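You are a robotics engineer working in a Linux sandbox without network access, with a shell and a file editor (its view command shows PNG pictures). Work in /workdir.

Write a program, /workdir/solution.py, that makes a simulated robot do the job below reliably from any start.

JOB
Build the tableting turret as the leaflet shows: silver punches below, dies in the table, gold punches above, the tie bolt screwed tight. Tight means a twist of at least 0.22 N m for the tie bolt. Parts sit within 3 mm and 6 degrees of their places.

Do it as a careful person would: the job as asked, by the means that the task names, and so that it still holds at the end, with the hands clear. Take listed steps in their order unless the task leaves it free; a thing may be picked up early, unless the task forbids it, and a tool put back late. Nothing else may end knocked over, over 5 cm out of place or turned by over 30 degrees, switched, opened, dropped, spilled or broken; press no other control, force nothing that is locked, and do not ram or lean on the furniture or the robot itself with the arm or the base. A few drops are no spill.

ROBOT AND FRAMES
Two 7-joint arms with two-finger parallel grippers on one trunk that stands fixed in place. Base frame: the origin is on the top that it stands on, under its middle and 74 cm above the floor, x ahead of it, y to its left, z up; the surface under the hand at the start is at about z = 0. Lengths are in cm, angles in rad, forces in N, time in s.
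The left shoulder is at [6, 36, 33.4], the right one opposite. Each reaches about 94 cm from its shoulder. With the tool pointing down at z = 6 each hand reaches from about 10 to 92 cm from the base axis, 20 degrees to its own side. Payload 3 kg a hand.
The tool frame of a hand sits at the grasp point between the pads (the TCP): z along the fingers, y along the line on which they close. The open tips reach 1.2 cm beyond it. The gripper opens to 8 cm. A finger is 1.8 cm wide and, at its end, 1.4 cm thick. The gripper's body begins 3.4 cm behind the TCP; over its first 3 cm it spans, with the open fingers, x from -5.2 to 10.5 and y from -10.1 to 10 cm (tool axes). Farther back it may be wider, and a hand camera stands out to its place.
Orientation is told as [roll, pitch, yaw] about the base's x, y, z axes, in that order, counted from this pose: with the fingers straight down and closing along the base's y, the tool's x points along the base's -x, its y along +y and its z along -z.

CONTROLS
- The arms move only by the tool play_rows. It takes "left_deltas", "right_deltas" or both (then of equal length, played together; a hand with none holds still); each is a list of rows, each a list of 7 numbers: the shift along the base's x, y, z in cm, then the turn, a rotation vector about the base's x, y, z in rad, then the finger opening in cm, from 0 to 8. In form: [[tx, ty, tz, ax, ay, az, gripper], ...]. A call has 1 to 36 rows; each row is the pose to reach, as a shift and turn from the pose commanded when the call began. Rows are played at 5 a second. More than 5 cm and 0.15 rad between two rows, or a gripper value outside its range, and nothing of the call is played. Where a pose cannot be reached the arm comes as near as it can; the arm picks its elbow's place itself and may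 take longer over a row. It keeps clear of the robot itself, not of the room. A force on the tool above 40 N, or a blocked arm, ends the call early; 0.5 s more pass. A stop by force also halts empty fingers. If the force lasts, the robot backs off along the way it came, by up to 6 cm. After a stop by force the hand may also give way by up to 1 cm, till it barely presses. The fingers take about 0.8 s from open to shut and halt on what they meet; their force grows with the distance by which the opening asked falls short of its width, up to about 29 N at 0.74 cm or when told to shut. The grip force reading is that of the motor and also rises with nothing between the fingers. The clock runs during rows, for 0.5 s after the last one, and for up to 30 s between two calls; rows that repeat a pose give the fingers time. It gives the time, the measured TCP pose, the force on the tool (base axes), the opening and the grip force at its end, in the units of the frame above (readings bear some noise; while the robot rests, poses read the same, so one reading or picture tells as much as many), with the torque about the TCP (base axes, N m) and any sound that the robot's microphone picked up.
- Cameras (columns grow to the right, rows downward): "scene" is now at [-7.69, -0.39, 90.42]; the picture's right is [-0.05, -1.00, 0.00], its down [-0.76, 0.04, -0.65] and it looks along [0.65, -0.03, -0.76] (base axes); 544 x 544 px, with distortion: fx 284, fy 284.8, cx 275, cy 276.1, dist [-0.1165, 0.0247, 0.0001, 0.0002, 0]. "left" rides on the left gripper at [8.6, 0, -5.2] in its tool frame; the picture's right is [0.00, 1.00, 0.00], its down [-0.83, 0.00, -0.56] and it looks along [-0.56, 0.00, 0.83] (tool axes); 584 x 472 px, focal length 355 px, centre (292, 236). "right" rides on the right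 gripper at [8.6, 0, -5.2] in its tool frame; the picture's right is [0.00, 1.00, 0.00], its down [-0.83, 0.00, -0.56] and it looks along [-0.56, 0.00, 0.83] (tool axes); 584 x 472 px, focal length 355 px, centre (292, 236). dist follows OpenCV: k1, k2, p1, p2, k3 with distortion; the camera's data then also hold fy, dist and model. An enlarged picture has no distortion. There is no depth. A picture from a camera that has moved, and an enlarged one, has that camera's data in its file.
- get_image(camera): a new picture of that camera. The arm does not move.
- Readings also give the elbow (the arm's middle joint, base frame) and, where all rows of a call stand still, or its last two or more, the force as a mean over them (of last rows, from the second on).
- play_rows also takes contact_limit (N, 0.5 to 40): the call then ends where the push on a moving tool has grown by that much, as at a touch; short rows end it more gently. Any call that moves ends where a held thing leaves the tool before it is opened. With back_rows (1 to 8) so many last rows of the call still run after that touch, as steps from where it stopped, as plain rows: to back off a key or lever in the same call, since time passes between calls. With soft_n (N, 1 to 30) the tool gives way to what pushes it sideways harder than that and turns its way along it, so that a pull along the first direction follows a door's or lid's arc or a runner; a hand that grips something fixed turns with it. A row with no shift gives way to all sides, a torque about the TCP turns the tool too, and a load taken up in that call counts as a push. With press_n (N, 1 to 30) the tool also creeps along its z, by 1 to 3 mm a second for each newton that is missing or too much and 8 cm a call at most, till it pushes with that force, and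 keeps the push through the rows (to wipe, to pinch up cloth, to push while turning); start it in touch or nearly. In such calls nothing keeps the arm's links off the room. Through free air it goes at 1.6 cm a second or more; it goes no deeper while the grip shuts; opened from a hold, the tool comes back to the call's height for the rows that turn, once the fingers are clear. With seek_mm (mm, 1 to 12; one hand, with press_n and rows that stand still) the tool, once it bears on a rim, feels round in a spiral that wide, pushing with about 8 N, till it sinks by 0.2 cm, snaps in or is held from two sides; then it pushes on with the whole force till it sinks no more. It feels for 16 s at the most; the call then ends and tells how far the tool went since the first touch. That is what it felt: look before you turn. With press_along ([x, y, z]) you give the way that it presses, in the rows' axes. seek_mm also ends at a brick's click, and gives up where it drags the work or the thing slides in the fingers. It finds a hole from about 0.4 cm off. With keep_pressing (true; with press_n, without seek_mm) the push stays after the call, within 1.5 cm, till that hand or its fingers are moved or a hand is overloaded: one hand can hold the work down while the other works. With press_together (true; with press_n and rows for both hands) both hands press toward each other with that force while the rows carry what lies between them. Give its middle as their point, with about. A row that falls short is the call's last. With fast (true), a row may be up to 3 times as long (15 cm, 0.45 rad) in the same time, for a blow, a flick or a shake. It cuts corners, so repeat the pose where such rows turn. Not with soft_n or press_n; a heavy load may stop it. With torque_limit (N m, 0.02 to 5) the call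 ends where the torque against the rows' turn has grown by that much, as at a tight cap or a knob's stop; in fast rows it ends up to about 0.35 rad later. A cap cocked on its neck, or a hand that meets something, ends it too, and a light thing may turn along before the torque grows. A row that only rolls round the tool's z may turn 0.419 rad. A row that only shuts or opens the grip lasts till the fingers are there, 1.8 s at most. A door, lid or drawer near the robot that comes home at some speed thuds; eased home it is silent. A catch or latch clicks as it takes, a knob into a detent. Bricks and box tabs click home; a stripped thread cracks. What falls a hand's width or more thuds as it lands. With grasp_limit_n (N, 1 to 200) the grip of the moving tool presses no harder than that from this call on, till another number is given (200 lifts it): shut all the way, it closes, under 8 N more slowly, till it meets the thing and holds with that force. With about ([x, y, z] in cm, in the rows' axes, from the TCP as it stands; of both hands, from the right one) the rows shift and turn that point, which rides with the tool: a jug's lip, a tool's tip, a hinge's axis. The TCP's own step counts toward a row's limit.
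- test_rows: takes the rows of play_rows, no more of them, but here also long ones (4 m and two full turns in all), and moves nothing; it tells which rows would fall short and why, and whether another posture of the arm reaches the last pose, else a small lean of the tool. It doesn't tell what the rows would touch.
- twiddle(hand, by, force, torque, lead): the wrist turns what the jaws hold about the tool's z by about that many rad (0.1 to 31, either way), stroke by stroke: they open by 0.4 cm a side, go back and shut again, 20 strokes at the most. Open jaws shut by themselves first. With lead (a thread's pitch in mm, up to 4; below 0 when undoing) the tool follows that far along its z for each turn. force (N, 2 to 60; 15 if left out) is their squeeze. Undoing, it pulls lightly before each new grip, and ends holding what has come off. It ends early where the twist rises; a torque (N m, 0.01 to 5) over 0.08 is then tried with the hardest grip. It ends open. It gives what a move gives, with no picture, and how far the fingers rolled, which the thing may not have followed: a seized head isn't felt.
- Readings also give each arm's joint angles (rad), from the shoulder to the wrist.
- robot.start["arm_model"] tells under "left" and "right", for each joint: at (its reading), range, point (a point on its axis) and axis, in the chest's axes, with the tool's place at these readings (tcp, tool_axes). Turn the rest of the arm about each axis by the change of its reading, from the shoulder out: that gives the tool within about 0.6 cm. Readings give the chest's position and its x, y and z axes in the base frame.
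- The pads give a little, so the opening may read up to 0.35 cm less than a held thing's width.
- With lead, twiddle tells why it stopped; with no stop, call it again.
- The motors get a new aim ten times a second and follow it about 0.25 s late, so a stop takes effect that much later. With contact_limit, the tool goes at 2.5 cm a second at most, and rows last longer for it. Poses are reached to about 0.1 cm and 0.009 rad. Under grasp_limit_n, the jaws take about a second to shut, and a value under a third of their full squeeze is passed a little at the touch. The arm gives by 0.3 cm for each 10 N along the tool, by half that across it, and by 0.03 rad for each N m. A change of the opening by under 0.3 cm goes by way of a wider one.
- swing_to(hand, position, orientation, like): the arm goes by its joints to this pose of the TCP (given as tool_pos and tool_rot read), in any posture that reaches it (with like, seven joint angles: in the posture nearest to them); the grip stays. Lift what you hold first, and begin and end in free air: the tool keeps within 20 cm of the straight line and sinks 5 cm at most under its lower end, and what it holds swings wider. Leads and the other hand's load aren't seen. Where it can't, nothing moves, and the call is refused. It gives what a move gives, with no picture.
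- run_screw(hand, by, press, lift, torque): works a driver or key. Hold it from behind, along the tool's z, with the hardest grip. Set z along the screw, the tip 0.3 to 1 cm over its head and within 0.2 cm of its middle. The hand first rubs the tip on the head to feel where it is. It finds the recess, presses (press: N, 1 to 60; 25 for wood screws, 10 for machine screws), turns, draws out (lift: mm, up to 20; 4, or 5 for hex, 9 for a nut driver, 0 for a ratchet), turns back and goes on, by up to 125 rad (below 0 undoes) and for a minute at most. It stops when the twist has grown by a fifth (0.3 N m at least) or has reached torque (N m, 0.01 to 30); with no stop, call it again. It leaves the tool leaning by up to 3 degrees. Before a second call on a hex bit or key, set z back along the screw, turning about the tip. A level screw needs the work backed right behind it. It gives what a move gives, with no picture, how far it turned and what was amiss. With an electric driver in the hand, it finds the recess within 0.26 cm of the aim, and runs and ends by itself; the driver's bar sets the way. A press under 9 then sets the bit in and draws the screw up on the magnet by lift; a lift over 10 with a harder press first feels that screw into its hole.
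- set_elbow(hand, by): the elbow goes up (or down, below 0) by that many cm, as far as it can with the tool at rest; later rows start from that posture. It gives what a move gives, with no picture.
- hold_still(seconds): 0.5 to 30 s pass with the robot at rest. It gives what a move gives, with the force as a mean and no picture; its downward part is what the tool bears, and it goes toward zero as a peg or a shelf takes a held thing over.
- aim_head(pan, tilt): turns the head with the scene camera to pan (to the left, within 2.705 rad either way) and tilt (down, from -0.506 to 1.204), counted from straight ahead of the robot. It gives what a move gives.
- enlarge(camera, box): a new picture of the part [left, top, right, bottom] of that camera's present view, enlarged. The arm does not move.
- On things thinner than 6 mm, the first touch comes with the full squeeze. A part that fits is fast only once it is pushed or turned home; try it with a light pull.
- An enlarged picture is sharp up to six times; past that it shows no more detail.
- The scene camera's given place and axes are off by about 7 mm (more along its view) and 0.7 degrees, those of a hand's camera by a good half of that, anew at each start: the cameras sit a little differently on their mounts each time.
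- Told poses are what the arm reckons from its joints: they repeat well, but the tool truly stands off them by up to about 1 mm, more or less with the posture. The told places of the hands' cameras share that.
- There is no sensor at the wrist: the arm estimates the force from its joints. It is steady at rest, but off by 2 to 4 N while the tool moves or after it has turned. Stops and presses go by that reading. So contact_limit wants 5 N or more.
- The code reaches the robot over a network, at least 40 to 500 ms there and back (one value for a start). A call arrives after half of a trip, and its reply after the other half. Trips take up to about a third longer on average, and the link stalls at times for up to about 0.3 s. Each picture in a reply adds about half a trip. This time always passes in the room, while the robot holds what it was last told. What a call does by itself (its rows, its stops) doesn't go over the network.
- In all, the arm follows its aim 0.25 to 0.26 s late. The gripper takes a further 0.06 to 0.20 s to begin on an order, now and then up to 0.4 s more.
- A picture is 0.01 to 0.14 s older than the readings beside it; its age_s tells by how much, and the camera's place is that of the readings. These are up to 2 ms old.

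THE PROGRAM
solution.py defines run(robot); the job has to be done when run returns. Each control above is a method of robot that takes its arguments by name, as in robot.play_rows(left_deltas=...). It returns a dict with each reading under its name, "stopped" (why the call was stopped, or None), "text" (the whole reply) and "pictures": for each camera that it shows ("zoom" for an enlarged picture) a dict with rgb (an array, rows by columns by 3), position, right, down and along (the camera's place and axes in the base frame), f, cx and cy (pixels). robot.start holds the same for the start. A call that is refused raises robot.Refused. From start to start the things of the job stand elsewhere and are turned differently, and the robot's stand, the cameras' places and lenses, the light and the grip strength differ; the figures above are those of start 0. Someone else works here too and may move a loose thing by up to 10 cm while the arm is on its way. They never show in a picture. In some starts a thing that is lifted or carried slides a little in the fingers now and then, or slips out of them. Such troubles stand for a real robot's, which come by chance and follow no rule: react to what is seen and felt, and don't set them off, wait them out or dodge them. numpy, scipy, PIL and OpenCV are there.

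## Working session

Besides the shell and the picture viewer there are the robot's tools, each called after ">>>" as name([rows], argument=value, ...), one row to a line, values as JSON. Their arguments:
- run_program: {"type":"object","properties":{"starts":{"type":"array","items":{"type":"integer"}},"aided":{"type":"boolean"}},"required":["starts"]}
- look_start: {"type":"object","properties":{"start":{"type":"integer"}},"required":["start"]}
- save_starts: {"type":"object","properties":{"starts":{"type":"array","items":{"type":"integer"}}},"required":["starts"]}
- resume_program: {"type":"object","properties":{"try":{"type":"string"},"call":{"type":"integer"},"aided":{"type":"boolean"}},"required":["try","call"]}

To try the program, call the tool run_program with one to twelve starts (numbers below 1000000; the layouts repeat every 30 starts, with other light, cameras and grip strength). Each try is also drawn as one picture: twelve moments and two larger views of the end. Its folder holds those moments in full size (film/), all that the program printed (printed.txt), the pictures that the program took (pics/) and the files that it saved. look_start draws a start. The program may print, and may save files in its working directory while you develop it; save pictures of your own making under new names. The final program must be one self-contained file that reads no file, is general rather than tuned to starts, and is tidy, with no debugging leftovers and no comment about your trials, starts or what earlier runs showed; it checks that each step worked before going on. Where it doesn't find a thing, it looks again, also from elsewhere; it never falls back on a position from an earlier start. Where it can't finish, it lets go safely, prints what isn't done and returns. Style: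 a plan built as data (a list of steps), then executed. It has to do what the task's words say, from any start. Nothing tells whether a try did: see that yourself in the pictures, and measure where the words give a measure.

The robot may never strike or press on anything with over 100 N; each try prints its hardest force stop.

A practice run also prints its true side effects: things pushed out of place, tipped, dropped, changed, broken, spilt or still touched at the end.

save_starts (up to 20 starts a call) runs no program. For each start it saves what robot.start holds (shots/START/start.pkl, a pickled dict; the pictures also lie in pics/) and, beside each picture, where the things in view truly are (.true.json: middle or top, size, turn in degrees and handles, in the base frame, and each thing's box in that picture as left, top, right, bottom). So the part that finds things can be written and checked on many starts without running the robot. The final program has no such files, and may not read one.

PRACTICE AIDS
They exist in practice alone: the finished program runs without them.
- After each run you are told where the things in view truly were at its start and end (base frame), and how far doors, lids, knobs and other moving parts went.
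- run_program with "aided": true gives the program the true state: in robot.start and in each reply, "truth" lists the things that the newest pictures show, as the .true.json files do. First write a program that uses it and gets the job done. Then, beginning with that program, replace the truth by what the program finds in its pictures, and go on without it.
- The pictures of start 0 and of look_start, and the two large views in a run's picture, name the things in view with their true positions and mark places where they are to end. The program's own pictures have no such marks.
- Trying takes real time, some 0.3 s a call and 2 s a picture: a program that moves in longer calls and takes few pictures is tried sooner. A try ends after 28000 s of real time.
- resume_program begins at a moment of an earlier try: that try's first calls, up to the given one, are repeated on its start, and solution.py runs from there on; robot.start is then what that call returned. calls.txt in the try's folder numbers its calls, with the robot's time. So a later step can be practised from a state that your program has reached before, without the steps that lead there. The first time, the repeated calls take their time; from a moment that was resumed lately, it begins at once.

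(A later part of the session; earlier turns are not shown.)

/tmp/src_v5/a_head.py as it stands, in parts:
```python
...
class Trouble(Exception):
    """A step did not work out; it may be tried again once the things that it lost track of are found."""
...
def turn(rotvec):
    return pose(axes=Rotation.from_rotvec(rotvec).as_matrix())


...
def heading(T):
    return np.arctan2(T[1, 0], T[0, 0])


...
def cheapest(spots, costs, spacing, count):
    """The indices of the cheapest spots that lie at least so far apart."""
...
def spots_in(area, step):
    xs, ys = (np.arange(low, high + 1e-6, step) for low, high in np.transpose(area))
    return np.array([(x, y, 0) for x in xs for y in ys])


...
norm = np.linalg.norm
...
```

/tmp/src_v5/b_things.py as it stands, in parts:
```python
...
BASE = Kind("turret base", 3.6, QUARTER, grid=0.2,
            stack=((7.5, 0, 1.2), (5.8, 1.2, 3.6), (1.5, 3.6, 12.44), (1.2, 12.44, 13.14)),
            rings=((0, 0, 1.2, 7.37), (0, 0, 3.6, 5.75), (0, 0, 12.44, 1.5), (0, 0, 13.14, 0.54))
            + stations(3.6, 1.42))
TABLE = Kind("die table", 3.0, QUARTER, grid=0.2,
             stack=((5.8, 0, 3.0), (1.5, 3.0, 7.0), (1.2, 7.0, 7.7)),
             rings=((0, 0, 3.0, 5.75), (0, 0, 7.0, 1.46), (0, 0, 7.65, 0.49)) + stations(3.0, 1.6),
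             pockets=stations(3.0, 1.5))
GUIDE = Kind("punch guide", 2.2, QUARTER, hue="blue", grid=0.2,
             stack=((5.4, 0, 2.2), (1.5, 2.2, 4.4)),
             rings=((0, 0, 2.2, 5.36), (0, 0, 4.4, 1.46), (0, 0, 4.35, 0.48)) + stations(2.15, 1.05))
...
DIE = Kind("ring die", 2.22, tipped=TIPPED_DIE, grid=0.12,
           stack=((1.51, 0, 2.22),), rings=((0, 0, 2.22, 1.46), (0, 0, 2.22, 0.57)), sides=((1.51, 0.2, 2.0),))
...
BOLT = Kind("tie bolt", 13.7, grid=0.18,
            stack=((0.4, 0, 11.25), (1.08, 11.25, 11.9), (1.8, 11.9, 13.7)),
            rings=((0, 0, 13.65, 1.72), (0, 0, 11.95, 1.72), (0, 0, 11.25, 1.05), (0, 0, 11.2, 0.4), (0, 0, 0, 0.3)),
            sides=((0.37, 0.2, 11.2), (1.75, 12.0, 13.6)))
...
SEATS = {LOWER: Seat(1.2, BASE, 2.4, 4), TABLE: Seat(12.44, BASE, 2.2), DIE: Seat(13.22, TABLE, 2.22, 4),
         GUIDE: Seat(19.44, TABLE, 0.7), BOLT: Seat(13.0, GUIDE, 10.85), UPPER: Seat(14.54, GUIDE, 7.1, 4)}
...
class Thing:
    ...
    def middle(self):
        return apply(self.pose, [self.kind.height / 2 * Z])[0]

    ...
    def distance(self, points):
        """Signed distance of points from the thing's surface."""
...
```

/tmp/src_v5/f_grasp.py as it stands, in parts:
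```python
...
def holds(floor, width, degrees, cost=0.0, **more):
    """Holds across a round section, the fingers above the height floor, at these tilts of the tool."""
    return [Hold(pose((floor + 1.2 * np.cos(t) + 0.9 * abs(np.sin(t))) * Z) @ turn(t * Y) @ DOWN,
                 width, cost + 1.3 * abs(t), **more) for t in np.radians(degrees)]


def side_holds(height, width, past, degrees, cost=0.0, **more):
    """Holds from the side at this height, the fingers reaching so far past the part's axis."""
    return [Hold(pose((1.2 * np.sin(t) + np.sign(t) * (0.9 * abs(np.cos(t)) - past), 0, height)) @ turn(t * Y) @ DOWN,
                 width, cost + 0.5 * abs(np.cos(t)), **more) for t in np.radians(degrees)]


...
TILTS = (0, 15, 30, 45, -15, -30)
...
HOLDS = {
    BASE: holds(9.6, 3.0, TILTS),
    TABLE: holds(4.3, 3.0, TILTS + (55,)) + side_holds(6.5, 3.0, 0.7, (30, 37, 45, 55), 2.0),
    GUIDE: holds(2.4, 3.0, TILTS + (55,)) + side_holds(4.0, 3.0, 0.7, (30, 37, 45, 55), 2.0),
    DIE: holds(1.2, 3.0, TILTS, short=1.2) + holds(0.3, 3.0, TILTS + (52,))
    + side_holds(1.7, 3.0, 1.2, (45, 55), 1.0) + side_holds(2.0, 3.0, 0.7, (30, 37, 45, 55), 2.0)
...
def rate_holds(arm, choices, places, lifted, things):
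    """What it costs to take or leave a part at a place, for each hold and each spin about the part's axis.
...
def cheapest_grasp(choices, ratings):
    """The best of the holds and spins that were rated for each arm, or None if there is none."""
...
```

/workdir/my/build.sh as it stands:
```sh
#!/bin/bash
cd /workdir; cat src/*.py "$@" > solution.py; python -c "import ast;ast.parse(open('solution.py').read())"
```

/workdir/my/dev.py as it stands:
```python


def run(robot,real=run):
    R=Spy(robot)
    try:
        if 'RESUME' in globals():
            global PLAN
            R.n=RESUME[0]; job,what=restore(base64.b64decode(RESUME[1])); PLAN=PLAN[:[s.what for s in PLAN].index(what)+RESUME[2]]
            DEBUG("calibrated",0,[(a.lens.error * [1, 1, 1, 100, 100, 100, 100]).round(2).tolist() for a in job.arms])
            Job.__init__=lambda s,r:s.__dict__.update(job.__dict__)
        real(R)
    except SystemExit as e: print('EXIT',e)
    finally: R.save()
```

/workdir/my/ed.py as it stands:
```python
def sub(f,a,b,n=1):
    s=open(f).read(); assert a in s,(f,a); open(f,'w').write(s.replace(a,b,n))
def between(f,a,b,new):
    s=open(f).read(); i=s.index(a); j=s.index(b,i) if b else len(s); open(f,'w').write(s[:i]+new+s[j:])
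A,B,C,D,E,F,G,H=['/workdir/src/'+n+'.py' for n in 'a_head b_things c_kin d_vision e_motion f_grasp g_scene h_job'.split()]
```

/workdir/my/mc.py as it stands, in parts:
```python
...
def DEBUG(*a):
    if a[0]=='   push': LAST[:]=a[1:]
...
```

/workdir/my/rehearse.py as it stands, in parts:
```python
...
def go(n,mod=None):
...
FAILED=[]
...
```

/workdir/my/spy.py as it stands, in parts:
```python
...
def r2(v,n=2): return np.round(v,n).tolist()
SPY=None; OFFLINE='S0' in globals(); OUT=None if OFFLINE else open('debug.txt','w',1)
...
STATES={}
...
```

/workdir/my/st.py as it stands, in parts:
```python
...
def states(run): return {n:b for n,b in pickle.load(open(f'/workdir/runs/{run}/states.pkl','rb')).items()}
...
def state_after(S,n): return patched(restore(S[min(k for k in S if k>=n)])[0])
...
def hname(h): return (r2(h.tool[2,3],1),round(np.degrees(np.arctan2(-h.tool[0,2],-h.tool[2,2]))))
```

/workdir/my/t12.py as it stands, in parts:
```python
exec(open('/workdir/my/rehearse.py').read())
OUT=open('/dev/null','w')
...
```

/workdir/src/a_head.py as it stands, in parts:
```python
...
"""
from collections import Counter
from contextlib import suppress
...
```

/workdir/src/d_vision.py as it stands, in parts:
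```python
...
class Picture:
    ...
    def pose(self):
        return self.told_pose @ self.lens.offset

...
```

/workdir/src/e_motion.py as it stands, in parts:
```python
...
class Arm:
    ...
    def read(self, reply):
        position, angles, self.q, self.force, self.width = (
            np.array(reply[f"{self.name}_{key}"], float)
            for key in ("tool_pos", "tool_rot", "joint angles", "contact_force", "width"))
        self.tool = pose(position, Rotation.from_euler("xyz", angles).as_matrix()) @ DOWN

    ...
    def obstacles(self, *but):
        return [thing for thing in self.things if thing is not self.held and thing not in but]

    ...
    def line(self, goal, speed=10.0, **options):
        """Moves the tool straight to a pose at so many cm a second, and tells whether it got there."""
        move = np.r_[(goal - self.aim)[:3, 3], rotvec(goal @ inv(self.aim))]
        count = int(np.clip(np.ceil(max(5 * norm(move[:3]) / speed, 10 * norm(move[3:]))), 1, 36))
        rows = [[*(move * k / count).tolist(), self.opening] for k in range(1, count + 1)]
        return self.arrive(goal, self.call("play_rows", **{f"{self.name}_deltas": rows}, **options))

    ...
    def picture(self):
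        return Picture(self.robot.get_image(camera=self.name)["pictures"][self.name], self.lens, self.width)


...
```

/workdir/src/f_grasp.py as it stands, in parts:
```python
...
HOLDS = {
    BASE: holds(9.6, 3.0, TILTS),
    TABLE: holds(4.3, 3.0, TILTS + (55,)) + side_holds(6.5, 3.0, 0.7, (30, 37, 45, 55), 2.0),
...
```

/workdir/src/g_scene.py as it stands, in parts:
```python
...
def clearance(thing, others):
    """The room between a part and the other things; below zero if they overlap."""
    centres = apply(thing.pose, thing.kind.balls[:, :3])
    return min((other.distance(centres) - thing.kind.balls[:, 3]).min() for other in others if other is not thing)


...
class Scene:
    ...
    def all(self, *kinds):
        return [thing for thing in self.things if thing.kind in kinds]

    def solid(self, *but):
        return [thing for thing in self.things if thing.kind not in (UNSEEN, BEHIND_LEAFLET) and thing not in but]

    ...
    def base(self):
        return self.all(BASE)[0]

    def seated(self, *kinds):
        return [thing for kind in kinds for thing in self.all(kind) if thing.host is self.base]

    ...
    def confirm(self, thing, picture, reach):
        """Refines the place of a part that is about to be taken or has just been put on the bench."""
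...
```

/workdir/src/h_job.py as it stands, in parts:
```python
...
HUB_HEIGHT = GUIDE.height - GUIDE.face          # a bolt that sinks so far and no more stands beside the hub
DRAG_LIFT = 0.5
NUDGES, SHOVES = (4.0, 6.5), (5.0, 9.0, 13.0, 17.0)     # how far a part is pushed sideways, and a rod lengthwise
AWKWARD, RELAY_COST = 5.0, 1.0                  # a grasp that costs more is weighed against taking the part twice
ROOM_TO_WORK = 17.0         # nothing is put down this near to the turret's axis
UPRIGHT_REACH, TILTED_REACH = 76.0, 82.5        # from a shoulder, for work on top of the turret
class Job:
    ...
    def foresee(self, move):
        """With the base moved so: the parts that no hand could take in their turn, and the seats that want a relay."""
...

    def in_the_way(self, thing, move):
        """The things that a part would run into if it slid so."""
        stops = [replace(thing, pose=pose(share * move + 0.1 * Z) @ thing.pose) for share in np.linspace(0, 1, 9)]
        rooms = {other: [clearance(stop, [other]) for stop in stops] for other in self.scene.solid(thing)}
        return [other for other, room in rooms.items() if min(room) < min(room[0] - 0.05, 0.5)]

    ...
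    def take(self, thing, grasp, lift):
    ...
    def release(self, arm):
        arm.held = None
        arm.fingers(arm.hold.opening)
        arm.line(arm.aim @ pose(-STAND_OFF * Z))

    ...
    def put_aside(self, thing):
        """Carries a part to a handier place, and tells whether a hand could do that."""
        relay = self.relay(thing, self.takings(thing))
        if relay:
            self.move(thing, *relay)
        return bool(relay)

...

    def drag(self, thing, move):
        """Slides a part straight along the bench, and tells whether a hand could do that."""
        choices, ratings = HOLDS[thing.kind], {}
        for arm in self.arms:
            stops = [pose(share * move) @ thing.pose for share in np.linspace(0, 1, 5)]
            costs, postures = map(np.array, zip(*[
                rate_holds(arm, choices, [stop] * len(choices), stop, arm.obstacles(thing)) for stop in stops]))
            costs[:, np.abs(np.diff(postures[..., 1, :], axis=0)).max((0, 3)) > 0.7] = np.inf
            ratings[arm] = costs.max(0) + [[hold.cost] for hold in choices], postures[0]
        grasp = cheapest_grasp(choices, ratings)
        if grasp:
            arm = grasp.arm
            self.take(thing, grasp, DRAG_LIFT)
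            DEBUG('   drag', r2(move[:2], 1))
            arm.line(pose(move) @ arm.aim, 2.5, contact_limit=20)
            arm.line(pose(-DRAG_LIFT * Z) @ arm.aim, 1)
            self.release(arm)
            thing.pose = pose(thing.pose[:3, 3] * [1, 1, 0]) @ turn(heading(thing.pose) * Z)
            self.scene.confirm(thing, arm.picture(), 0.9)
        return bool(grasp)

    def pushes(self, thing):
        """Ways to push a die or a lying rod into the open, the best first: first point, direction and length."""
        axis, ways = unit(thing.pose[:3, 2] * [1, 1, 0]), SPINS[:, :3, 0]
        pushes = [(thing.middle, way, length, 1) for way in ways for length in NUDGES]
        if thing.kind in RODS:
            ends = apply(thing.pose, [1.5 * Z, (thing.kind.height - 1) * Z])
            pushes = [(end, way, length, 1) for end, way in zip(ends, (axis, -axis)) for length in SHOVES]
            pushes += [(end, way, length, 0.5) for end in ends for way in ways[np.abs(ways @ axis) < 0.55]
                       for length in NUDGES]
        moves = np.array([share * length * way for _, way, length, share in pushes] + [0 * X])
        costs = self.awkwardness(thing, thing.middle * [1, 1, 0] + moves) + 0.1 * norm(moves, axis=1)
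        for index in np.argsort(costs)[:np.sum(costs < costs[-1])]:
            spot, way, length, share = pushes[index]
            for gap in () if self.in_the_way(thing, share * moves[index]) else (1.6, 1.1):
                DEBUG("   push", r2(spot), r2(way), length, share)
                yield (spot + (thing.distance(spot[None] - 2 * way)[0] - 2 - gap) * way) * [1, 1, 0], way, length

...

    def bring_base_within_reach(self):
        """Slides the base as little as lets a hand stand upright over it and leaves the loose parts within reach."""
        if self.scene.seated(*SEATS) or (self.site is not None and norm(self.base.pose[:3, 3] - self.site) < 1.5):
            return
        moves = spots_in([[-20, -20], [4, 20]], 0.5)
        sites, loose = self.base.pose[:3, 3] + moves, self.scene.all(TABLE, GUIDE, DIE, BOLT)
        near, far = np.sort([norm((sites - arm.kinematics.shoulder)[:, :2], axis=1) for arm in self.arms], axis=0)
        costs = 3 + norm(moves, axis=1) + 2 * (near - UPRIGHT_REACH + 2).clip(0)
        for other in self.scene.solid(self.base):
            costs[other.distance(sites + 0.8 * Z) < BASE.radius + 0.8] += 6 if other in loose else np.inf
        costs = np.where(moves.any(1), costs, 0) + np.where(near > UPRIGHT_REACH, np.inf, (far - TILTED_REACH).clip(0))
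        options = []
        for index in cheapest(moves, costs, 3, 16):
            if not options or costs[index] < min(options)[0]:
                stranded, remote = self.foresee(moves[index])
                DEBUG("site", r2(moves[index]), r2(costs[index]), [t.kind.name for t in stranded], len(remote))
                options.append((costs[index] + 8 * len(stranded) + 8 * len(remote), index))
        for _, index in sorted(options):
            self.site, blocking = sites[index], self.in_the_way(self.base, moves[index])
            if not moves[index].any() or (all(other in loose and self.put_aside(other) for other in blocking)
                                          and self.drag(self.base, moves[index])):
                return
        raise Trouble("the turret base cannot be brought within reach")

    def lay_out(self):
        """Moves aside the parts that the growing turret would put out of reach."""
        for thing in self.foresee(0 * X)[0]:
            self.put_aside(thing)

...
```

```bash
cd /workdir; export OMP_NUM_THREADS=1 OPENBLAS_NUM_THREADS=1; cat > /tmp/t1.py <<'E'
exec(open('/workdir/my/st.py').read())
j=state_after(states('035_start89'),62)
print([(t.kind.name,r2(t.middle,1)) for t in j.things if not t.host])
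ch=holds(9.6,3.0,(0,15,30,45,55,65,75))+side_holds(11.2,3.0,1.0,(45,60,75,90))
mv=np.array([-15,-6.5,0])
for arm in j.arms:
    print(arm.name,arm.kinematics.shoulder)
    for s in np.linspace(0,1,5):
        stop=pose(s*mv)@j.base.pose
        c,p=rate_holds(arm,ch,[stop]*len(ch),stop,arm.obstacles(j.base))
        print(s,[(hname(h),np.flatnonzero(np.isfinite(r)).tolist()) for h,r in zip(ch,c) if np.isfinite(r).any()])
E
python /tmp/t1.py; cat src/c_kin.py
```

```text
[('head pole', [0.0, 0.0, 2.5]), ('arm pedestal', [6.0, 36.0, 19.5]), ('arm pedestal', [6.0, -36.0, 19.5]), ('lower punch block', [57.3, -25.3, 1.5]), ('upper punch block', [64.9, 8.4, 2.7]), ('leaflet', [48.7, 6.1, 0.0]), ('what the leaflet hides', [49.0, 6.1, 0.0]), ('turret base', [90.7, -3.2, 6.6]), ('die table', [73.3, 37.9, 3.9]), ('punch guide', [83.0, 18.0, 2.2]), ('tray', [74.6, -35.7, 0.5]), ('ring die', [58.3, -43.0, 1.1]), ('ring die', [87.7, -18.2, 1.1]), ('ring die', [76.7, -48.9, 1.1]), ('ring die', [70.1, -48.7, 1.1]), ('tie bolt', [58.7, -7.4, 1.2])]
left [ 6.02 36.   33.41]
0.0 []
0.25 [((11.2, 45), [4]), ((11.2, 60), [3])]
0.5 [((11.1, 30), [4, 5, 6]), ((11.1, 45), [2, 3, 4, 7]), ((11.0, 55), [2, 3, 4]), ((10.9, 65), [2, 3, 4]), ((10.8, 75), [2]), ((11.2, 45), [2, 3, 4, 7]), ((11.2, 60), [2, 3, 4]), ((11.2, 75), [2]), ((11.2, 90), [2])]
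0.75 [((11.1, 30), [1, 2, 3, 4, 5, 6, 7, 8]), ((11.1, 45), [1, 2, 3, 4, 5, 6, 7, 8]), ((11.0, 55), [1, 2, 3, 4, 7, 8]), ((10.9, 65), [1]), ((10.8, 75), [1]), ((11.2, 45), [1, 2, 3, 4, 5, 6, 7, 8]), ((11.2, 60), [1, 2, 3, 7, 8]), ((11.2, 75), [1])]
1.0 [((11.0, 15), [1, 3, 4, 5, 6, 7, 8]), ((11.1, 30), [0, 1, 2, 3, 4, 5, 6, 7, 8, 9]), ((11.1, 45), [0, 1, 2, 3, 4, 5, 6, 7, 8, 9]), ((11.0, 55), [2, 3, 6, 9]), ((11.2, 45), [1, 2, 3, 5, 6, 7, 9]), ((11.2, 60), [9])]
right [  6.02 -36.    33.41]
0.0 [((11.1, 45), [8, 9]), ((11.0, 55), [7, 8, 9, 10]), ((10.9, 65), [6, 7, 10]), ((10.8, 75), [10]), ((11.2, 45), [8, 9]), ((11.2, 60), [7, 8, 10]), ((11.2, 75), [10]), ((11.2, 90), [9, 10])]
0.25 [((11.1, 30), [6, 7, 8, 9, 10, 11]), ((11.1, 45), [5, 6, 7, 8, 9, 10, 11]), ((11.0, 55), [6, 7, 8, 9, 10, 11]), ((10.9, 65), [6, 7, 8, 9, 10, 11, 12]), ((10.8, 75), [9, 10, 11]), ((11.2, 45), [5, 6, 7, 8, 9, 10, 11]), ((11.2, 60), [6, 7, 8, 9, 10, 11, 12]), ((11.2, 75), [9, 10, 11]), ((11.2, 90), [10, 11])]
0.5 [((11.0, 15), [4, 5, 6, 7, 8, 9, 10, 11, 12]), ((11.1, 30), [4, 5, 6, 7, 8, 9, 10, 11, 12]), ((11.1, 45), [4, 5, 6, 7, 8, 9, 10, 11, 12, 13]), ((11.0, 55), [4, 5, 6, 7, 8, 9, 10, 11, 12, 13]), ((10.9, 65), [7, 8, 9, 10, 11, 12]), ((10.8, 75), [10, 11, 12]), ((11.2, 45), [4, 5, 6, 7, 8, 9, 10, 11, 12, 13]), ((11.2, 60), [4, 5, 6, 7, 8, 9, 10, 11, 12, 13]), ((11.2, 75), [9, 10, 11, 12]), ((11.2, 90), [11, 12])]
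0.75 [((10.8, 0), [0, 1, 2, 3, 4, 5, 6, 7, 8, 9, 10, 12, 13, 14, 15, 16, 17, 18, 19, 20, 21, 22, 23]), ((11.0, 15), [2, 3, 4, 5, 6, 7, 8, 9, 10, 11, 12, 13, 14]), ((11.1, 30), [2, 3, 4, 5, 6, 7, 8, 9, 10, 11, 12, 13, 14]), ((11.1, 45), [3, 4, 5, 6, 7, 8, 9, 10, 11, 12, 13]), ((11.0, 55), [3, 4, 6, 7, 8, 9, 10, 11, 12, 13]), ((10.9, 65), [9, 10, 11, 12, 13]), ((10.8, 75), [11, 12, 13]), ((11.2, 45), [3, 4, 5, 6, 7, 8, 9, 10, 11, 12, 13]), ((11.2, 60), [3, 7, 8, 9, 10, 11, 12, 13]), ((11.2, 75), [11, 12, 13]), ((11.2, 90), [12, 13])]
1.0 [((10.8, 0), [0, 1, 2, 3, 4, 5, 6, 7, 8, 9, 10, 11, 12, 13, 14, 15, 16, 17, 18, 19, 20, 21, 22, 23]), ((11.0, 15), [0, 1, 2, 3, 4, 5, 6, 7, 8, 9, 10, 11, 12, 13, 14, 15, 16, 17, 23]), ((11.1, 30), [1, 2, 3, 4, 5, 6, 7, 8, 9, 10, 11, 12, 13, 14, 15]), ((11.1, 45), [2, 3, 4, 5, 6, 7, 8, 9, 10, 11, 12, 13, 14]), ((11.0, 55), [2, 3, 6, 9, 10, 11, 12, 13, 14]), ((10.9, 65), [9, 10, 11, 12, 13, 14]), ((10.8, 75), [11, 12, 13]), ((11.2, 45), [2, 3, 5, 6, 7, 9, 10, 11, 12, 13, 14]), ((11.2, 60), [9, 10, 11, 12, 13, 14]), ((11.2, 75), [11, 12, 13]), ((11.2, 90), [12, 13])]
# ---------------------------------------------------------------- the arm's geometry

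# Balls (link, x, y, z, radius) that fill the right arm at zero joint angles, from its shoulder.
ARM_BALLS = np.array([
    (0, 0, -7, 0, 6), (0, 0, -3, -7, 6), (0, 0, 0, -14, 5.7),
    (1, 0, 7, 0, 6), (1, 0, 3, 7, 6), (1, 0, 0, 13, 5.8), (1, 0, 0, 17.5, 5.7),
    (2, 0, 0, 22, 5.7), (2, 3.5, 2.5, 27, 6.2), (2, 8.25, 6, 31.6, 5.5), (2, 8.25, 2, 31.6, 5.7),
    (3, 8.25, -6, 31.6, 5.5), (3, 8.25, -2, 31.6, 5.7), (3, 3.5, -2.5, 36.5, 6.2), (3, 0, 0, 42, 5.7),
    (4, 0, 0, 46.5, 5.7), (4, 0, 2.5, 51, 5.2), (4, 0, 6.5, 56, 4), (4, 0, 8, 61, 4),
    (4, 0, 8.5, 66, 4.4), (4, 0, 8, 70, 5), (4, 0, 4, 70, 5),
    (5, 0, 0, 70, 5), (5, -4.5, 0, 69, 5.5), (5, -8.8, 0, 66.2, 4.8), (5, -8.8, 0, 71, 4.8)])
STRETCHED, FOLDED = 0.56, 2.94      # within these angles the elbow neither flips nor shuts
OUTER = 8                   # the balls from this one on stand clear of the arm's own pedestal

# Balls (x, y, z, radius) in the tool frame: the gripper's body, the box on its back, its camera, the flange.
HAND_BALLS = np.array(
    [(x, y, -4.4, 1.0) for x in (-1.0, 1.0) for y in np.linspace(-9.2, 9.2, 15)]
    + [(0, y, z, 2.25) for z in (-6.7, -9.4) for y in np.linspace(-8.1, 8.1, 9)] + [(0, 0, -8.2, 3.0)]
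    + [(-4.3, y, z, 1.15) for y in (-0.8, 0.8) for z in (-5.8, -7.9)]
    + [(4.3, 0, -8.8, 1.0), (6.3, 0, -7.9, 1.0), (9.05, 0, -6.6, 2.0)]
    + [(0, 0, -13, 4.7), (0, 0, -17, 4.7), (0, -3.6, -12.6, 3.8), (0, 3.6, -12.6, 3.8)]
    + [(x, y, -13, 2.0) for x in (-1.0, 1.0) for y in (-6.8, 6.8)])


def finger_balls(opening):
    """Balls that fill both fingers at this opening."""
    one = ([(x, y, z, 0.35) for x in (-0.55, 0.55) for y in (0.35, 1.05) for z in (0.85, 0.1, -0.65)]
           + [(x, y, z, 0.6) for x in (-0.45, 0.45) for y, z in ((1.4, -1.6), (2.0, -2.7))])
    return np.array([(x, side * (y + opening / 2), z, r) for x, y, z, r in one for side in (-1, 1)])


class Kinematics:
    """Forward and inverse kinematics of one arm, for many postures at once."""

    def __init__(self, model, chest):
        self.at = np.array(model["at"])
        self.low, self.high = np.array(model["range"]).T + [[0.05], [-0.05]]
        self.low[3], self.high[3] = STRETCHED, FOLDED
        self.axis = unit(np.array(model["axis"]))
        self.point = np.array(model["point"]) + chest
        self.shoulder = self.point[0]
        self.side = np.sign(self.shoulder[1])
        axes = Rotation.from_matrix(np.array(model["tool_axes"]).T).as_matrix()
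        self.tcp = pose(np.array(model["tcp"]) + chest, axes)
        self.skew = np.cross(np.eye(3), self.axis[:, None])
        self.link = ARM_BALLS[:, 0].astype(int)
        upright = ARM_BALLS[:, 1:4] * [1, -self.side, 1] + self.shoulder
        self.centres = apply(inv(self.chain(np.zeros((1, 7)))[0, self.link]), upright[:, None])

    def chain(self, q):
        """How each link has moved since the model's readings: postures x 7 x 4 x 4."""
        angle = (q - self.at)[..., None, None]
        R = np.eye(3) + np.sin(angle) * self.skew + (1 - np.cos(angle)) * (self.skew @ self.skew)
        T = np.zeros(R.shape[:2] + (4, 4))
        T[..., :3, :3], T[..., 3, 3] = R, 1
        T[..., :3, 3] = self.point - (R @ self.point[..., None])[..., 0]
        for i in range(1, 7):
            T[:, i] = T[:, i - 1] @ T[:, i]
        return T

    def tool(self, q):
        return self.chain(q)[:, 6] @ self.tcp

    def balls(self, q):
        return apply(self.chain(q)[:, self.link], self.centres)[:, :, 0]

    def swivel(self, q):
        return np.arcsin(np.clip(-self.side * self.chain(q[None])[0, 3, 2, :3] @ self.axis[3], -1, 1))

    def strain(self, q):
        """A cost for postures near the ends of the joints' ranges, twisted, or turned to the robot's back."""
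        ends = np.exp((self.low - q) / 0.15) + np.exp((q - self.high) / 0.15)
        return ends.sum(-1) + 0.1 * np.abs(q[..., 4]) + 2 * (np.abs(q[..., 0]) - 1.8).clip(0)

    def solve(self, goals, swivel=0.0, like=None):
        """Postures for these tool poses with the elbow swung outward by swivel, and which of them hold."""
        goals = np.asarray(goals).reshape(-1, 4, 4)
        swivel = np.broadcast_to(swivel, len(goals))
        if like is None:
            q = np.tile([0, 0.2, 0, 1.9, 0, 1.0, 0], (len(goals), 1))
            way = goals[:, :3, 3] - 20 * goals[:, :3, 2] - self.shoulder
            q[:, 0] = np.arctan2(way[:, 1], way[:, 0]) * self.axis[0, 2]
        else:
            q = np.array(np.broadcast_to(like, (len(goals), 7)))
        busy = np.arange(len(goals))
        for _ in range(30):
            T = self.chain(q[busy])
            tool = T[:, 6] @ self.tcp
            axes = (T[:, :6, :3, :3] @ self.axis[:6, :, None])[..., 0]
            arms = tool[:, None, :3, 3] - apply(T[:, :6], self.point[:6, None])[:, :, 0]
            miss = np.hstack([(goals[busy, :3, 3] - tool[:, :3, 3]) / 30, goals[busy, :3, 2] - tool[:, :3, 2],
                              (-self.side * np.sin(swivel[busy]) - axes[:, 3, 2])[:, None]])
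            tip = np.cross(axes, axes[:, 3:4])[..., 2:] * (np.arange(6) < 3)[:, None]
            J = np.concatenate([np.cross(axes, arms) / 30, np.cross(axes, tool[:, None, :3, 2]), tip], axis=2)
            step = np.linalg.solve(J @ J.transpose(0, 2, 1) + 3e-4 * np.eye(6), J @ miss[..., None])[..., 0]
            step /= np.maximum(1, np.abs(step).max(axis=1, keepdims=True) / 0.4)
            q[busy, :6] = np.clip(q[busy, :6] + step, self.low[:6], self.high[:6])
            busy = busy[norm(miss, axis=1) > 5e-4]
            if not len(busy):
                break
        T = self.chain(q)
        have, want = (T[:, 6] @ self.tcp)[:, :3, 0], goals[:, :3, 0]
        roll = np.arctan2((np.cross(have, want) * (T[:, 6, :3, :3] @ self.axis[6])).sum(1), (have * want).sum(1))
        middle = (self.low[6] + self.high[6]) / 2
        q[:, 6] = middle + wrap(q[:, 6] + roll - middle)
        ok = (q[:, 6] > self.low[6]) & (q[:, 6] < self.high[6])
        ok[busy] = False
        return q, ok
```

```bash
cd /workdir; export OMP_NUM_THREADS=1 OPENBLAS_NUM_THREADS=1; cat > /tmp/t1.py <<'E'
exec(open('/workdir/my/st.py').read())
j=state_after(states('035_start89'),62)
ch=HOLDS[BASE]
mv=np.array([-15,-6.5,0])
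print([t.kind.name for t in j.in_the_way(j.base,mv)])
arm=j.arms[1]
for s in np.linspace(0,1,5):
    stop=pose(s*mv)@j.base.pose
    c,p=rate_holds(arm,ch,[stop]*len(ch),stop,arm.obstacles(j.base))
    print(s,r2(c[3,8:10]),r2(p[3,8,1]),r2(p[3,9,1]))
E
python /tmp/t1.py
```

```text
[]
0.0 [4.4, 1.76] [0.07, 1.54, 0.85, 0.6, -1.24, 0.46, -2.72] [0.12, 1.47, 0.6, 0.66, -0.47, 0.36, -3.4]
0.25 [0.51, 0.86] [0.11, 1.18, 0.32, 1.1, -0.95, 0.16, -2.49] [-0.07, 1.28, 0.63, 1.11, -0.8, 0.19, -3.09]
0.5 [0.55, 0.47] [0.03, 1.06, 0.34, 1.3, -1.32, 0.11, -2.15] [0.43, 0.99, -0.0, 1.32, 1.17, 0.14, 1.84]
0.75 [0.41, 0.26] [0.38, 0.89, -0.0, 1.67, 0.08, -0.2, -3.2] [0.44, 0.88, -0.0, 1.47, 1.49, 0.12, 1.53]
1.0 [1.17, 0.68] [0.86, 0.89, -0.46, 1.58, 1.97, 0.12, 1.56] [0.44, 0.78, -0.0, 1.61, 1.77, 0.13, 1.24]
```

```bash
cd /workdir; cp -r src /tmp/src_v6; cat > /tmp/e.py <<'E'
exec(open('/workdir/my/ed.py').read())
between(H,'    def drag(self, thing, move):','    def pushes(self, thing):','''    def dragging_grasp(self, thing, move):
        """The cheapest grasp with which a hand can slide a part so far along the bench, or None."""
        choices, ratings = HOLDS[thing.kind], {}
        for arm in self.arms:
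            stops = [pose(share * move) @ thing.pose for share in np.linspace(0, 1, 5)]
            costs, postures = map(np.array, zip(*[
                rate_holds(arm, choices, [stop] * len(choices), stop, arm.obstacles(thing)) for stop in stops]))
            costs[:, np.abs(np.diff(postures[..., 1, :], axis=0)).max((0, 3)) > 0.7] = np.inf
            ratings[arm] = costs.max(0) + [[hold.cost] for hold in choices], postures[0]
        return cheapest_grasp(choices, ratings)

    def drag(self, thing, spot):
        """Slides a part straight to a spot, in stages if need be, and tells whether the hands could do that."""
        for share in (1, 0.7, 0.45, 0.25):
            move = share * (spot - thing.pose[:3, 3])
            grasp = (share == 1 or norm(move) > 1) and self.dragging_grasp(thing, move)
            if grasp:
                arm = grasp.arm
                self.take(thing, grasp, DRAG_LIFT)
                DEBUG('   drag', r2(move[:2], 1))
                if not arm.line(pose(move) @ arm.aim, 2.5, contact_limit=20):
                    raise Trouble(f"the {thing.kind.name} did not slide all the way")
                arm.line(pose(-DRAG_LIFT * Z) @ arm.aim, 1)
                self.release(arm)
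                thing.pose = pose(thing.pose[:3, 3] * [1, 1, 0]) @ turn(heading(thing.pose) * Z)
                self.scene.confirm(thing, arm.picture(), 0.9)
                return share == 1 or self.drag(thing, spot)
        return False

''')
between(H,'    def bring_base_within_reach(self):','    def lay_out(self):','''    def bring_base_within_reach(self):
        if self.scene.seated(*SEATS) or (self.site is not None and norm(self.base.pose[:3, 3] - self.site) < 1.5):
            return
        for self.site in self.sites():
            move = self.site - self.base.pose[:3, 3]
            cleared = (other.kind in PORTABLE and self.put_aside(other) for other in self.in_the_way(self.base, move))
            if norm(move) < 0.4 or (all(cleared) and self.drag(self.base, self.site)):
                return
        raise Trouble("the turret base cannot be brought within reach", self.base)

''')
sub(H,'''    def in_the_way(self, thing, move):''','''    def sites(self):
        """Spots for the base, the best first: close by, under an upright hand, and in the way of no loose part."""
        moves = spots_in([[-24, -20], [4, 20]], 0.5)
        spots = self.base.pose[:3, 3] + moves
        near, far = np.sort([norm((spots - arm.kinematics.shoulder)[:, :2], axis=1) for arm in self.arms], axis=0)
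        costs = 3 + norm(moves, axis=1) + 2 * (near - UPRIGHT_REACH + 2).clip(0)
        for other in self.scene.solid(self.base):
            costs[other.distance(spots + 0.8 * Z) < BASE.radius + 0.8] += 6 if other.kind in PORTABLE else np.inf
        costs = np.where(moves.any(1), costs, 0) + np.where(near > UPRIGHT_REACH, np.inf, (far - TILTED_REACH).clip(0))
        queue = [(costs[index], index, False) for index in cheapest(moves, costs, 3, 16)]
        while queue:
            cost, index, weighed = heapq.heappop(queue)
            if weighed:
                yield spots[index]
            else:
                stranded, remote = self.foresee(spots[index] - self.base.pose[:3, 3])
                DEBUG("site", r2(moves[index]), r2(cost), [t.kind.name for t in stranded], len(remote))
                heapq.heappush(queue, (cost + 8 * len(stranded + remote), index, True))

    def in_the_way(self, thing, move):''')
sub(H,'DRAG_LIFT = 0.5\n','DRAG_LIFT = 0.5\nPORTABLE = (TABLE, GUIDE, DIE, BOLT)            # these may be carried out of the base\'s way\n')
sub(A,'from collections import Counter','import heapq\nfrom collections import Counter')
sub(F,'BASE: holds(9.6, 3.0, TILTS),','BASE: holds(9.6, 3.0, TILTS + (55, 65, 75)),')
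E
python /tmp/e.py; grep -n "did not slide\|   drag \[" -r runs/*/debug.txt | wc -l; grep -A3 "   drag \[" runs/03[05]*/debug.txt | cut -c1-200 | head -40; cat my/mock.py
```

```text
39
runs/030_start45/debug.txt:[47 129s cpu143]    drag [-5.0, -2.5]
runs/030_start45/debug.txt-[52 137s cpu143]    seen 0.96 moved [0.11, 0.06, 0.0] ('off', [0.14, 0.11, -0.03], 'tilt', 0, 'yaw', np.float64(0.4))
runs/030_start45/debug.txt-[52 137s cpu143] STEP lay out the parts within reach 
runs/030_start45/debug.txt-[52 137s cpu150] STEP fit lower punch 1 of 4 
--
runs/030_start46/debug.txt:[46 134s cpu134]    drag [-3.5, 1.5]
runs/030_start46/debug.txt-[51 140s cpu134]    seen 0.96 moved [0.02, -0.1, -0.0] ('off', [-0.04, -0.13, -0.03], 'tilt', 0, 'yaw', np.float64(0.0))
runs/030_start46/debug.txt-[51 140s cpu134] STEP lay out the parts within reach 
runs/030_start46/debug.txt-[51 140s cpu141] STEP fit lower punch 1 of 4 
--
runs/030_start60/debug.txt:[46 122s cpu145]    drag [-6.0, -3.0]
runs/030_start60/debug.txt-[51 129s cpu145]    seen 0.98 moved [0.1, -0.03, -0.0] ('off', [-0.09, -0.02, -0.03], 'tilt', 0, 'yaw', np.float64(0.4))
runs/030_start60/debug.txt-[51 129s cpu145] STEP lay out the parts within reach 
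runs/030_start60/debug.txt-[51 129s cpu151] STEP fit lower punch 1 of 4 
--
runs/030_start64/debug.txt:[46 129s cpu143]    drag [-3.0, 0.0]
runs/030_start64/debug.txt-[51 136s cpu143]    seen 0.97 moved [0.22, -0.92, -0.0] ('off', [-0.08, 0.17, -0.03], 'tilt', 0, 'yaw', np.float64(-0.3))
runs/030_start64/debug.txt-[51 136s cpu143] STEP lay out the parts within reach 
runs/030_start64/debug.txt-[51 136s cpu148] STEP fit lower punch 1 of 4 
--
runs/030_start64/debug.txt:[81 222s cpu184]    drag [-3.0, 2.0]
runs/030_start64/debug.txt-[86 229s cpu184]    seen 0.96 moved [-0.03, -0.07, -0.0] ('off', [0.0, -0.04, -0.03], 'tilt', 0, 'yaw', np.float64(-0.0))
runs/030_start64/debug.txt-[86 229s cpu192] STEP fit lower punch 1 of 4 
runs/030_start64/debug.txt-[86 229s cpu197] take lower punch [77.6, 28.1, 6.7] left cost 0.83 w 1.1 tilt 15
--
runs/030_start65/debug.txt:[68 175s cpu146]    drag [-11.5, -4.5]
runs/030_start65/debug.txt-[73 184s cpu146]    seen 0.95 moved [0.11, -0.0, -0.0] ('off', [0.08, -0.12, -0.03], 'tilt', 0, 'yaw', np.float64(-0.2))
runs/030_start65/debug.txt-[73 184s cpu146] STEP lay out the parts within reach 
runs/030_start65/debug.txt-[73 184s cpu154] STEP fit lower punch 1 of 4 
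--
runs/030_start66/debug.txt:[46 133s cpu150]    drag [-3.0, -1.5]
runs/030_start66/debug.txt-[51 141s cpu150]    seen 0.98 moved [0.01, 0.07, -0.0] ('off', [-0.12, 0.06, -0.03], 'tilt', 0, 'yaw', np.float64(-0.3))
runs/030_start66/debug.txt-[51 141s cpu150] STEP lay out the parts within reach 
runs/030_start66/debug.txt-[51 141s cpu156] STEP fit lower punch 1 of 4 
--
runs/030_start69/debug.txt:[46 125s cpu146]    drag [-9.0, -3.5]
runs/030_start69/debug.txt-[51 134s cpu146]    seen 0.94 moved [-0.05, -0.1, -0.0] ('off', [-0.04, -0.05, -0.03], 'tilt', 0, 'yaw', np.float64(0.3))
runs/030_start69/debug.txt-[51 134s cpu146] STEP lay out the parts within reach 
runs/030_start69/debug.txt-[51 134s cpu152] STEP fit lower punch 1 of 4 
--
# kinematic stand-in for the robot: no physics, blank pictures
class Mock:
    class Refused(Exception): pass
    def __init__(s,n):
        import json
        s.start=pickle.load(open(f'/workdir/shots/{n}/start.pkl','rb'))
        s.start['truth']=json.load(open(f'/workdir/shots/{n}/pics/000_scene.true.json'))['things']
        s.st={k:v for k,v in s.start.items() if k!='pictures'}; s.st['text']=''
        s.K={h:Kinematics(s.start['arm_model'][h],s.start['chest position']) for h in('left','right')}
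        s.M={h:inv(toolof(s.st,h))@camera_pose(s.start['pictures'][h]) for h in s.K}; s.calls=0
    def put(s,h,T,q):
        s.st=dict(s.st); s.st[h+'_tool_pos']=T[:3,3].tolist(); s.st[h+'_tool_rot']=roll_pitch_yaw(T@DOWN); s.st[h+'_joint angles']=list(q); s.calls+=1; s.st['time']+=2; return s.st
    def swing_to(s,hand,position,orientation,like):
        T=pose(position,Rotation.from_euler('xyz',orientation).as_matrix())@DOWN
        assert np.allclose(T,s.K[hand].tool(np.array([like]))[0],atol=1e-3)
        return s.put(hand,T,like)
    def play_rows(s,left_deltas=None,right_deltas=None,**k):
        h,r=('left',left_deltas[-1]) if left_deltas else('right',right_deltas[-1]); T=toolof(s.st,h)
        T=pose(T[:3,3]+r[:3],(turn(r[3:6])@T)[:3,:3]); q=np.array(s.st[h+'_joint angles'])
        q,ok=s.K[h].solve([T],s.K[h].swivel(q),q)
        if not ok[0]: print('MOCK: row out of reach',h,T[:3,3])
        s.put(h,T,q[0]); s.st[h+'_width']=r[6] if r[6]>0 else getattr(s,'shut',lambda h:0)(h); return s.st
    def get_image(s,camera):
        C=toolof(s.st,camera)@s.M[camera]; p=dict(s.start['pictures'][camera],position=C[:3,3],right=C[:3,0],down=C[:3,1],along=C[:3,2]); p['rgb']=p['rgb']*0
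        return dict(pictures={camera:p},truth=s.start['truth'])
    def enlarge(s,camera,box): return dict(pictures={'zoom':s.get_image(camera)['pictures'][camera]},truth=s.start['truth'])
```

```bash
cd /workdir; cat > /tmp/e.py <<'E'
exec(open('/workdir/my/ed.py').read())
between(H,'    def dragging_grasp(self, thing, move):','    def pushes(self, thing):','''    def slide(self, thing, move):
        """Slides a part straight along the bench in one grasp, and tells whether a hand could do that."""
        choices, ratings = HOLDS[thing.kind], {}
        for arm in self.arms:
            stops = [pose(share * move) @ thing.pose for share in np.linspace(0, 1, 5)]
            costs, postures = map(np.array, zip(*[
                rate_holds(arm, choices, [stop] * len(choices), stop, arm.obstacles(thing)) for stop in stops]))
            costs[:, np.abs(np.diff(postures[..., 1, :], axis=0)).max((0, 3)) > 0.7] = np.inf
            ratings[arm] = costs.max(0) + [[hold.cost] for hold in choices], postures[0]
        grasp = cheapest_grasp(choices, ratings)
        if grasp:
            arm = grasp.arm
            self.take(thing, grasp, DRAG_LIFT)
            DEBUG('   drag', r2(move[:2], 1))
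            arm.line(pose(move) @ arm.aim, 2.5, contact_limit=20)
            arm.line(pose(-DRAG_LIFT * Z) @ arm.aim, 1)
            self.release(arm)
            thing.pose = pose(thing.pose[:3, 3] * [1, 1, 0]) @ turn(heading(thing.pose) * Z)
            self.scene.confirm(thing, arm.picture(), 0.9)
        return bool(grasp)

    def drag(self, thing, spot):
        """Slides a part to a spot, in stages if need be, and tells whether it got there."""
        for _ in range(5):
            if not any(self.slide(thing, share * (spot - thing.pose[:3, 3])) for share in (1, 0.7, 0.45, 0.25)):
                break
            if norm(spot - thing.pose[:3, 3]) < ON_SITE:
                return True
        return False

''')
sub(H,'norm(self.base.pose[:3, 3] - self.site) < 1.5)','norm(self.base.pose[:3, 3] - self.site) < ON_SITE)')
sub(H,'DRAG_LIFT = 0.5\n','DRAG_LIFT, ON_SITE = 0.5, 1.5\n')
E
python /tmp/e.py; my/build.sh my/spy.py my/dev.py; cat my/load.py; cat > my/mover.py <<'E'
# mock runs with one loose thing shifted by up to 10 cm
import sys; a=sys.argv[1:]; sys.argv=['x']
exec(open('/workdir/my/rehearse.py').read())
KS={'b':BASE,'t':TABLE,'g':GUIDE,'d':DIE,'o':BOLT}
for spec in a:
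    n,k,seed=spec.split(':'); n=int(n); rng=np.random.default_rng(int(seed)*100+n)
    def mod(s):
        t=rng.choice(s.all(KS[k]))
        if t.kind is BOLT and t.upright: raise SystemExit('bolt in rack')
        for _ in range(200):
            an=rng.uniform(0,6.283); mv=rng.uniform(7,10)*np.array([np.cos(an),np.sin(an),0])
            if min(clearance(replace(t,pose=pose(f*mv+0.1*Z)@t.pose),s.solid(t)) for f in (0.4,0.6,0.8,1))>0.5: break
        else: raise SystemExit('no room')
        t.pose=pose(mv)@t.pose; print(t.kind.name,r2(mv[:2],1),'->',r2(t.middle[:2],1),end=' ')
    OUT=open(f'/tmp/mv{spec}.txt','w',1); t=time.time(); print('==',spec,end=' ')
    try: go(n,mod)
    except SystemExit as e: print(e); continue
    L=open(f'/tmp/mv{spec}.txt').read(); pickle.dump((STATES,FAILED),open(f'/tmp/mv{spec}.pkl','wb')); STATES.clear(); FAILED.clear()
    print('   ',re.findall(r'drag .*',L),SPY.n,'calls',round(time.time()-t),'s',flush=True)
E
export OMP_NUM_THREADS=1 OPENBLAS_NUM_THREADS=1; grep -c . my/survey.txt; grep "turret base" my/survey.txt | cut -c1-60 | nl -v0
```

```text
import glob,pickle,time,sys
exec(''.join(open(f).read() for f in sorted(glob.glob('/workdir/src/*.py'))))
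def draw(pic,things,others=(),col=(255,0,0),im=None,s=1):
    if im is None: im=cv2.resize(pic.rgb.clip(0,255).astype(np.uint8),None,fx=s,fy=s,interpolation=cv2.INTER_CUBIC)
    for t in things:
        for u,v in pic.project(visible_edges(pic,t,others)[0]): cv2.circle(im,(int(((u+.5)*s-.5)*8),int(((v+.5)*s-.5)*8)),4,col,-1,cv2.LINE_AA,3)
    return im
def sheet(ims,cols=3,out='/workdir/my/m.png'):
    h=max(i.shape[0] for i in ims);w=max(i.shape[1] for i in ims);M=np.zeros((h*((len(ims)+cols-1)//cols),w*cols,3),np.uint8)
    for k,i in enumerate(ims): M[h*(k//cols):h*(k//cols)+i.shape[0],w*(k%cols):w*(k%cols)+i.shape[1]]=i
    cv2.imwrite(out,M[...,::-1])
S0=pickle.load(open('/workdir/shots/1/start.pkl','rb'))
def toolof(st,h): return pose(st[h+'_tool_pos'],Rotation.from_euler('xyz',st[h+'_tool_rot']).as_matrix())@DOWN
def mklens(): return {h:Lens(S0['pictures'][h],toolof(S0,h)) for h in('left','right')}
KN={k.name:k for k in (BASE,TABLE,GUIDE,LOWER,UPPER,DIE,BOLT)}
import os,json
np.set_printoptions(linewidth=200,suppress=True)
if os.path.exists('/workdir/my/m.png'): os.remove('/workdir/my/m.png')
def picfiles(run): return sorted([f for f in glob.glob(run+'/pics/*.png') if '/000_' not in f],key=lambda f:int(f.split('/')[-1].split('_')[0]))
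def logpics(run,only=None):
    D=pickle.load(open(f'/workdir/runs/{run}/log.pkl','rb'));st=D['start'];L={h:Lens(S0['pictures'][h] if 'pictures' not in st or h not in st['pictures'] else st['pictures'][h],toolof(st if h in st.get('pictures',{}) else S0,h)) for h in('left','right')};P=[]
    for i,(k,a,r) in enumerate(D['log']):
        if k=="get_image" and only and i+1 not in only: continue
        if k=="get_image" and a["camera"] in L:
            p=Picture(r['pictures'][a['camera']],L[a['camera']],st[a['camera']+'_width']);p.n=i+1;p.truth=r.get('truth');P.append(p)
        elif isinstance(r,dict) and 'left_width' in r: st=r
    import re,ast
    c=re.findall(r'calibrated \d+ (.*)',open(f'/workdir/runs/{run}/debug.txt').read())
    if c:
        for h,e in zip(L,ast.literal_eval(c[-1])): L[h].error=np.array(e)/[1,1,1,100,100,100,100]
    return P
def crop(p,point,half=9,size=380,things=()):
    c=p.project(np.array([point],float))[0];r=half*p.f/norm(p.eye-point);s=size/2/r
    im=cv2.warpAffine(p.rgb.clip(0,255).astype(np.uint8),np.array([[s,0,size/2-s*c[0]],[0,s,size/2-s*c[1]]]),(size,size),flags=cv2.INTER_CUBIC)
    for t in things:
        for u,v in (p.project(visible_edges(p,t,())[0])-c)*s+size/2: cv2.circle(im,(int(u*8),int(v*8)),6,(255,0,0),-1,cv2.LINE_AA,3)
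    return cv2.putText(im,str(getattr(p,'n','')),(3,16),0,.6,(255,255,0),2)
def seeing(P,point): return sorted([p for p in P if p.sample(p.free,np.array([point],float))[0]],key=lambda p:norm(p.eye-point))
241
     0	     turret base [([78.0, 0.5, 6.6], 89.0, 0)] {(15.0, 15.0,
     1	     turret base [([25.5, 3.0, 6.6], -90.0, 0)] {(15.0, 15.0
     2	     turret base [([77.4, -1.1, 6.6], 99.0, 0)] {(15.0, 15.0
     3	     turret base [([85.9, -1.0, 6.6], 84.0, 0)] {(15.0, 15.0
     4	     turret base [([74.5, -3.0, 6.6], 90.0, 0)] {(15.0, 15.0
     5	     turret base [([78.8, -0.9, 6.6], 116.0, 0)] {(15.0, 15.
     6	     turret base [([75.6, -2.5, 6.6], 95.0, 0)] {(15.0, 15.0
     7	     turret base [([76.3, -0.1, 6.6], 10.0, 0)] {(15.0, 15.0
     8	     turret base [([75.6, -0.3, 6.6], 82.0, 0)] {(15.0, 15.0
     9	     turret base [([82.5, -1.5, 6.6], -18.0, 0)] {(15.0, 15.
    10	     turret base [([24.8, -7.4, 6.6], -92.0, 0)] {(15.0, 15.
    11	     turret base [([81.9, 5.0, 6.6], -86.0, 0)] {(15.0, 15.0
    12	     turret base [([76.2, -1.5, 6.6], 97.0, 0)] {(15.0, 15.0
    13	     turret base [([26.0, -2.9, 6.6], -95.0, 0)] {(15.0, 15.
    14	     turret base [([19.0, -1.0, 6.6], 140.0, 0)] {(15.0, 15.
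    15	     turret base [([78.3, -3.2, 6.6], 94.0, 0)] {(15.0, 15.0
    16	     turret base [([75.8, 1.9, 6.6], -147.0, 0)] {(15.0, 15.
    17	     turret base [([16.2, -8.9, 6.6], 77.0, 0)] {(15.0, 15.0
    18	     turret base [([76.2, 0.1, 6.6], 76.0, 0)] {(15.0, 15.0,
    19	     turret base [([25.9, 4.8, 6.6], -91.0, 0)] {(15.0, 15.0
    20	     turret base [([86.5, -1.2, 6.6], 85.0, 0)] {(15.0, 15.0
    21	     turret base [([76.8, -1.3, 6.6], -166.0, 0)] {(15.0, 15
    22	     turret base [([82.7, -2.8, 6.6], 86.0, 0)] {(15.0, 15.0
    23	     turret base [([74.5, -3.0, 6.6], 90.0, 0)] {(15.0, 15.0
    24	     turret base [([24.7, 2.8, 6.6], -95.0, 0)] {(15.0, 15.0
    25	     turret base [([74.5, -3.0, 6.6], 90.0, 0)] {(15.0, 15.0
    26	     turret base [([26.2, 1.8, 6.6], -87.0, 0)] {(15.0, 15.0
    27	     turret base [([74.5, -3.0, 6.6], 90.0, 0)] {(15.0, 15.0
    28	     turret base [([78.6, 2.4, 6.6], -93.0, 0)] {(15.0, 15.0
    29	     turret base [([80.8, -1.3, 6.6], -103.0, 0)] {(15.0, 15
```

```bash
cd /workdir; export OMP_NUM_THREADS=1 OPENBLAS_NUM_THREADS=1; (timeout 1700 python my/mover.py 3:b:1 20:b:1 29:b:1 9:b:1 22:b:1 11:b:1 14:b:1 17:b:1 1:b:1 10:b:1 3:b:3 20:b:3 13:b:1 19:b:1 5:b:1 > /tmp/ra.txt 2>&1 &) ; timeout 570 python my/mover.py 3:b:2 20:b:2 29:b:2 9:b:2 22:b:2 11:b:2 14:b:2 17:b:2 > /tmp/rb.txt 2>&1; cat /tmp/ra.txt /tmp/rb.txt
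```

```text
== 3:b:1 turret base [-2.9, 7.1] -> [83.0, 6.1] The turret is built.
    ['drag [-8.5, -10.5]'] 285 calls 55 s
== 20:b:1 turret base [4.3, -5.7] -> [90.8, -6.9] The turret is built.
    ['drag [-16.0, -2.0]'] 282 calls 54 s
== 29:b:1 turret base [7.8, -5.8] -> [88.6, -7.1] The turret is built.
    ['drag [-13.0, -3.0]'] 284 calls 69 s
== 9:b:1 turret base [-9.2, -2.6] -> [73.3, -4.1] The turret is built.
    [] 255 calls 50 s
== 22:b:1 turret base [3.4, -6.7] -> [86.1, -9.5] The turret is built.
    ['drag [-12.5, 4.0]'] 283 calls 57 s
== 11:b:1 turret base [4.3, 6.2] -> [86.2, 11.2] The turret is built.
    ['drag [-13.5, -10.5]'] 289 calls 80 s
== 14:b:1 turret base [-6.9, -5.6] -> [12.1, -6.6] The turret is built.
    [] 308 calls 122 s
== 3:b:2 turret base [1.6, -7.9] -> [87.5, -8.9] The turret is built.
    ['drag [-13.0, 4.5]'] 300 calls 59 s
== 20:b:2 turret base [5.8, -4.8] -> [92.3, -6.0] bring the turret base within reach: the turret base cannot be brought within reach
bring the turret base within reach: the turret base cannot be brought within reach
Not done: bring the turret base within reach; lay out the parts within reach; fit lower punch 1 of 4; fit lower punch 2 of 4; fit lower punch 3 of 4; fit lower punch 4 of 4; check the lower punches; fit the die table; check the die table over the punches; fit ring die 1 of 4; fit ring die 2 of 4; fit ring die 3 of 4; fit ring die 4 of 4; check the dies; fit the punch guide; fit the tie bolt; screw the tie bolt tight; fit upper punch 1 of 4; fit upper punch 2 of 4; fit upper punch 3 of 4; fit upper punch 4 of 4; check the upper punches
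    [] 122 calls 395 s
== 29:b:2 turret base [7.2, -6.6] -> [88.0, -7.9] The turret is built.
    ['drag [-12.5, -2.5]'] 283 calls 65 s
```

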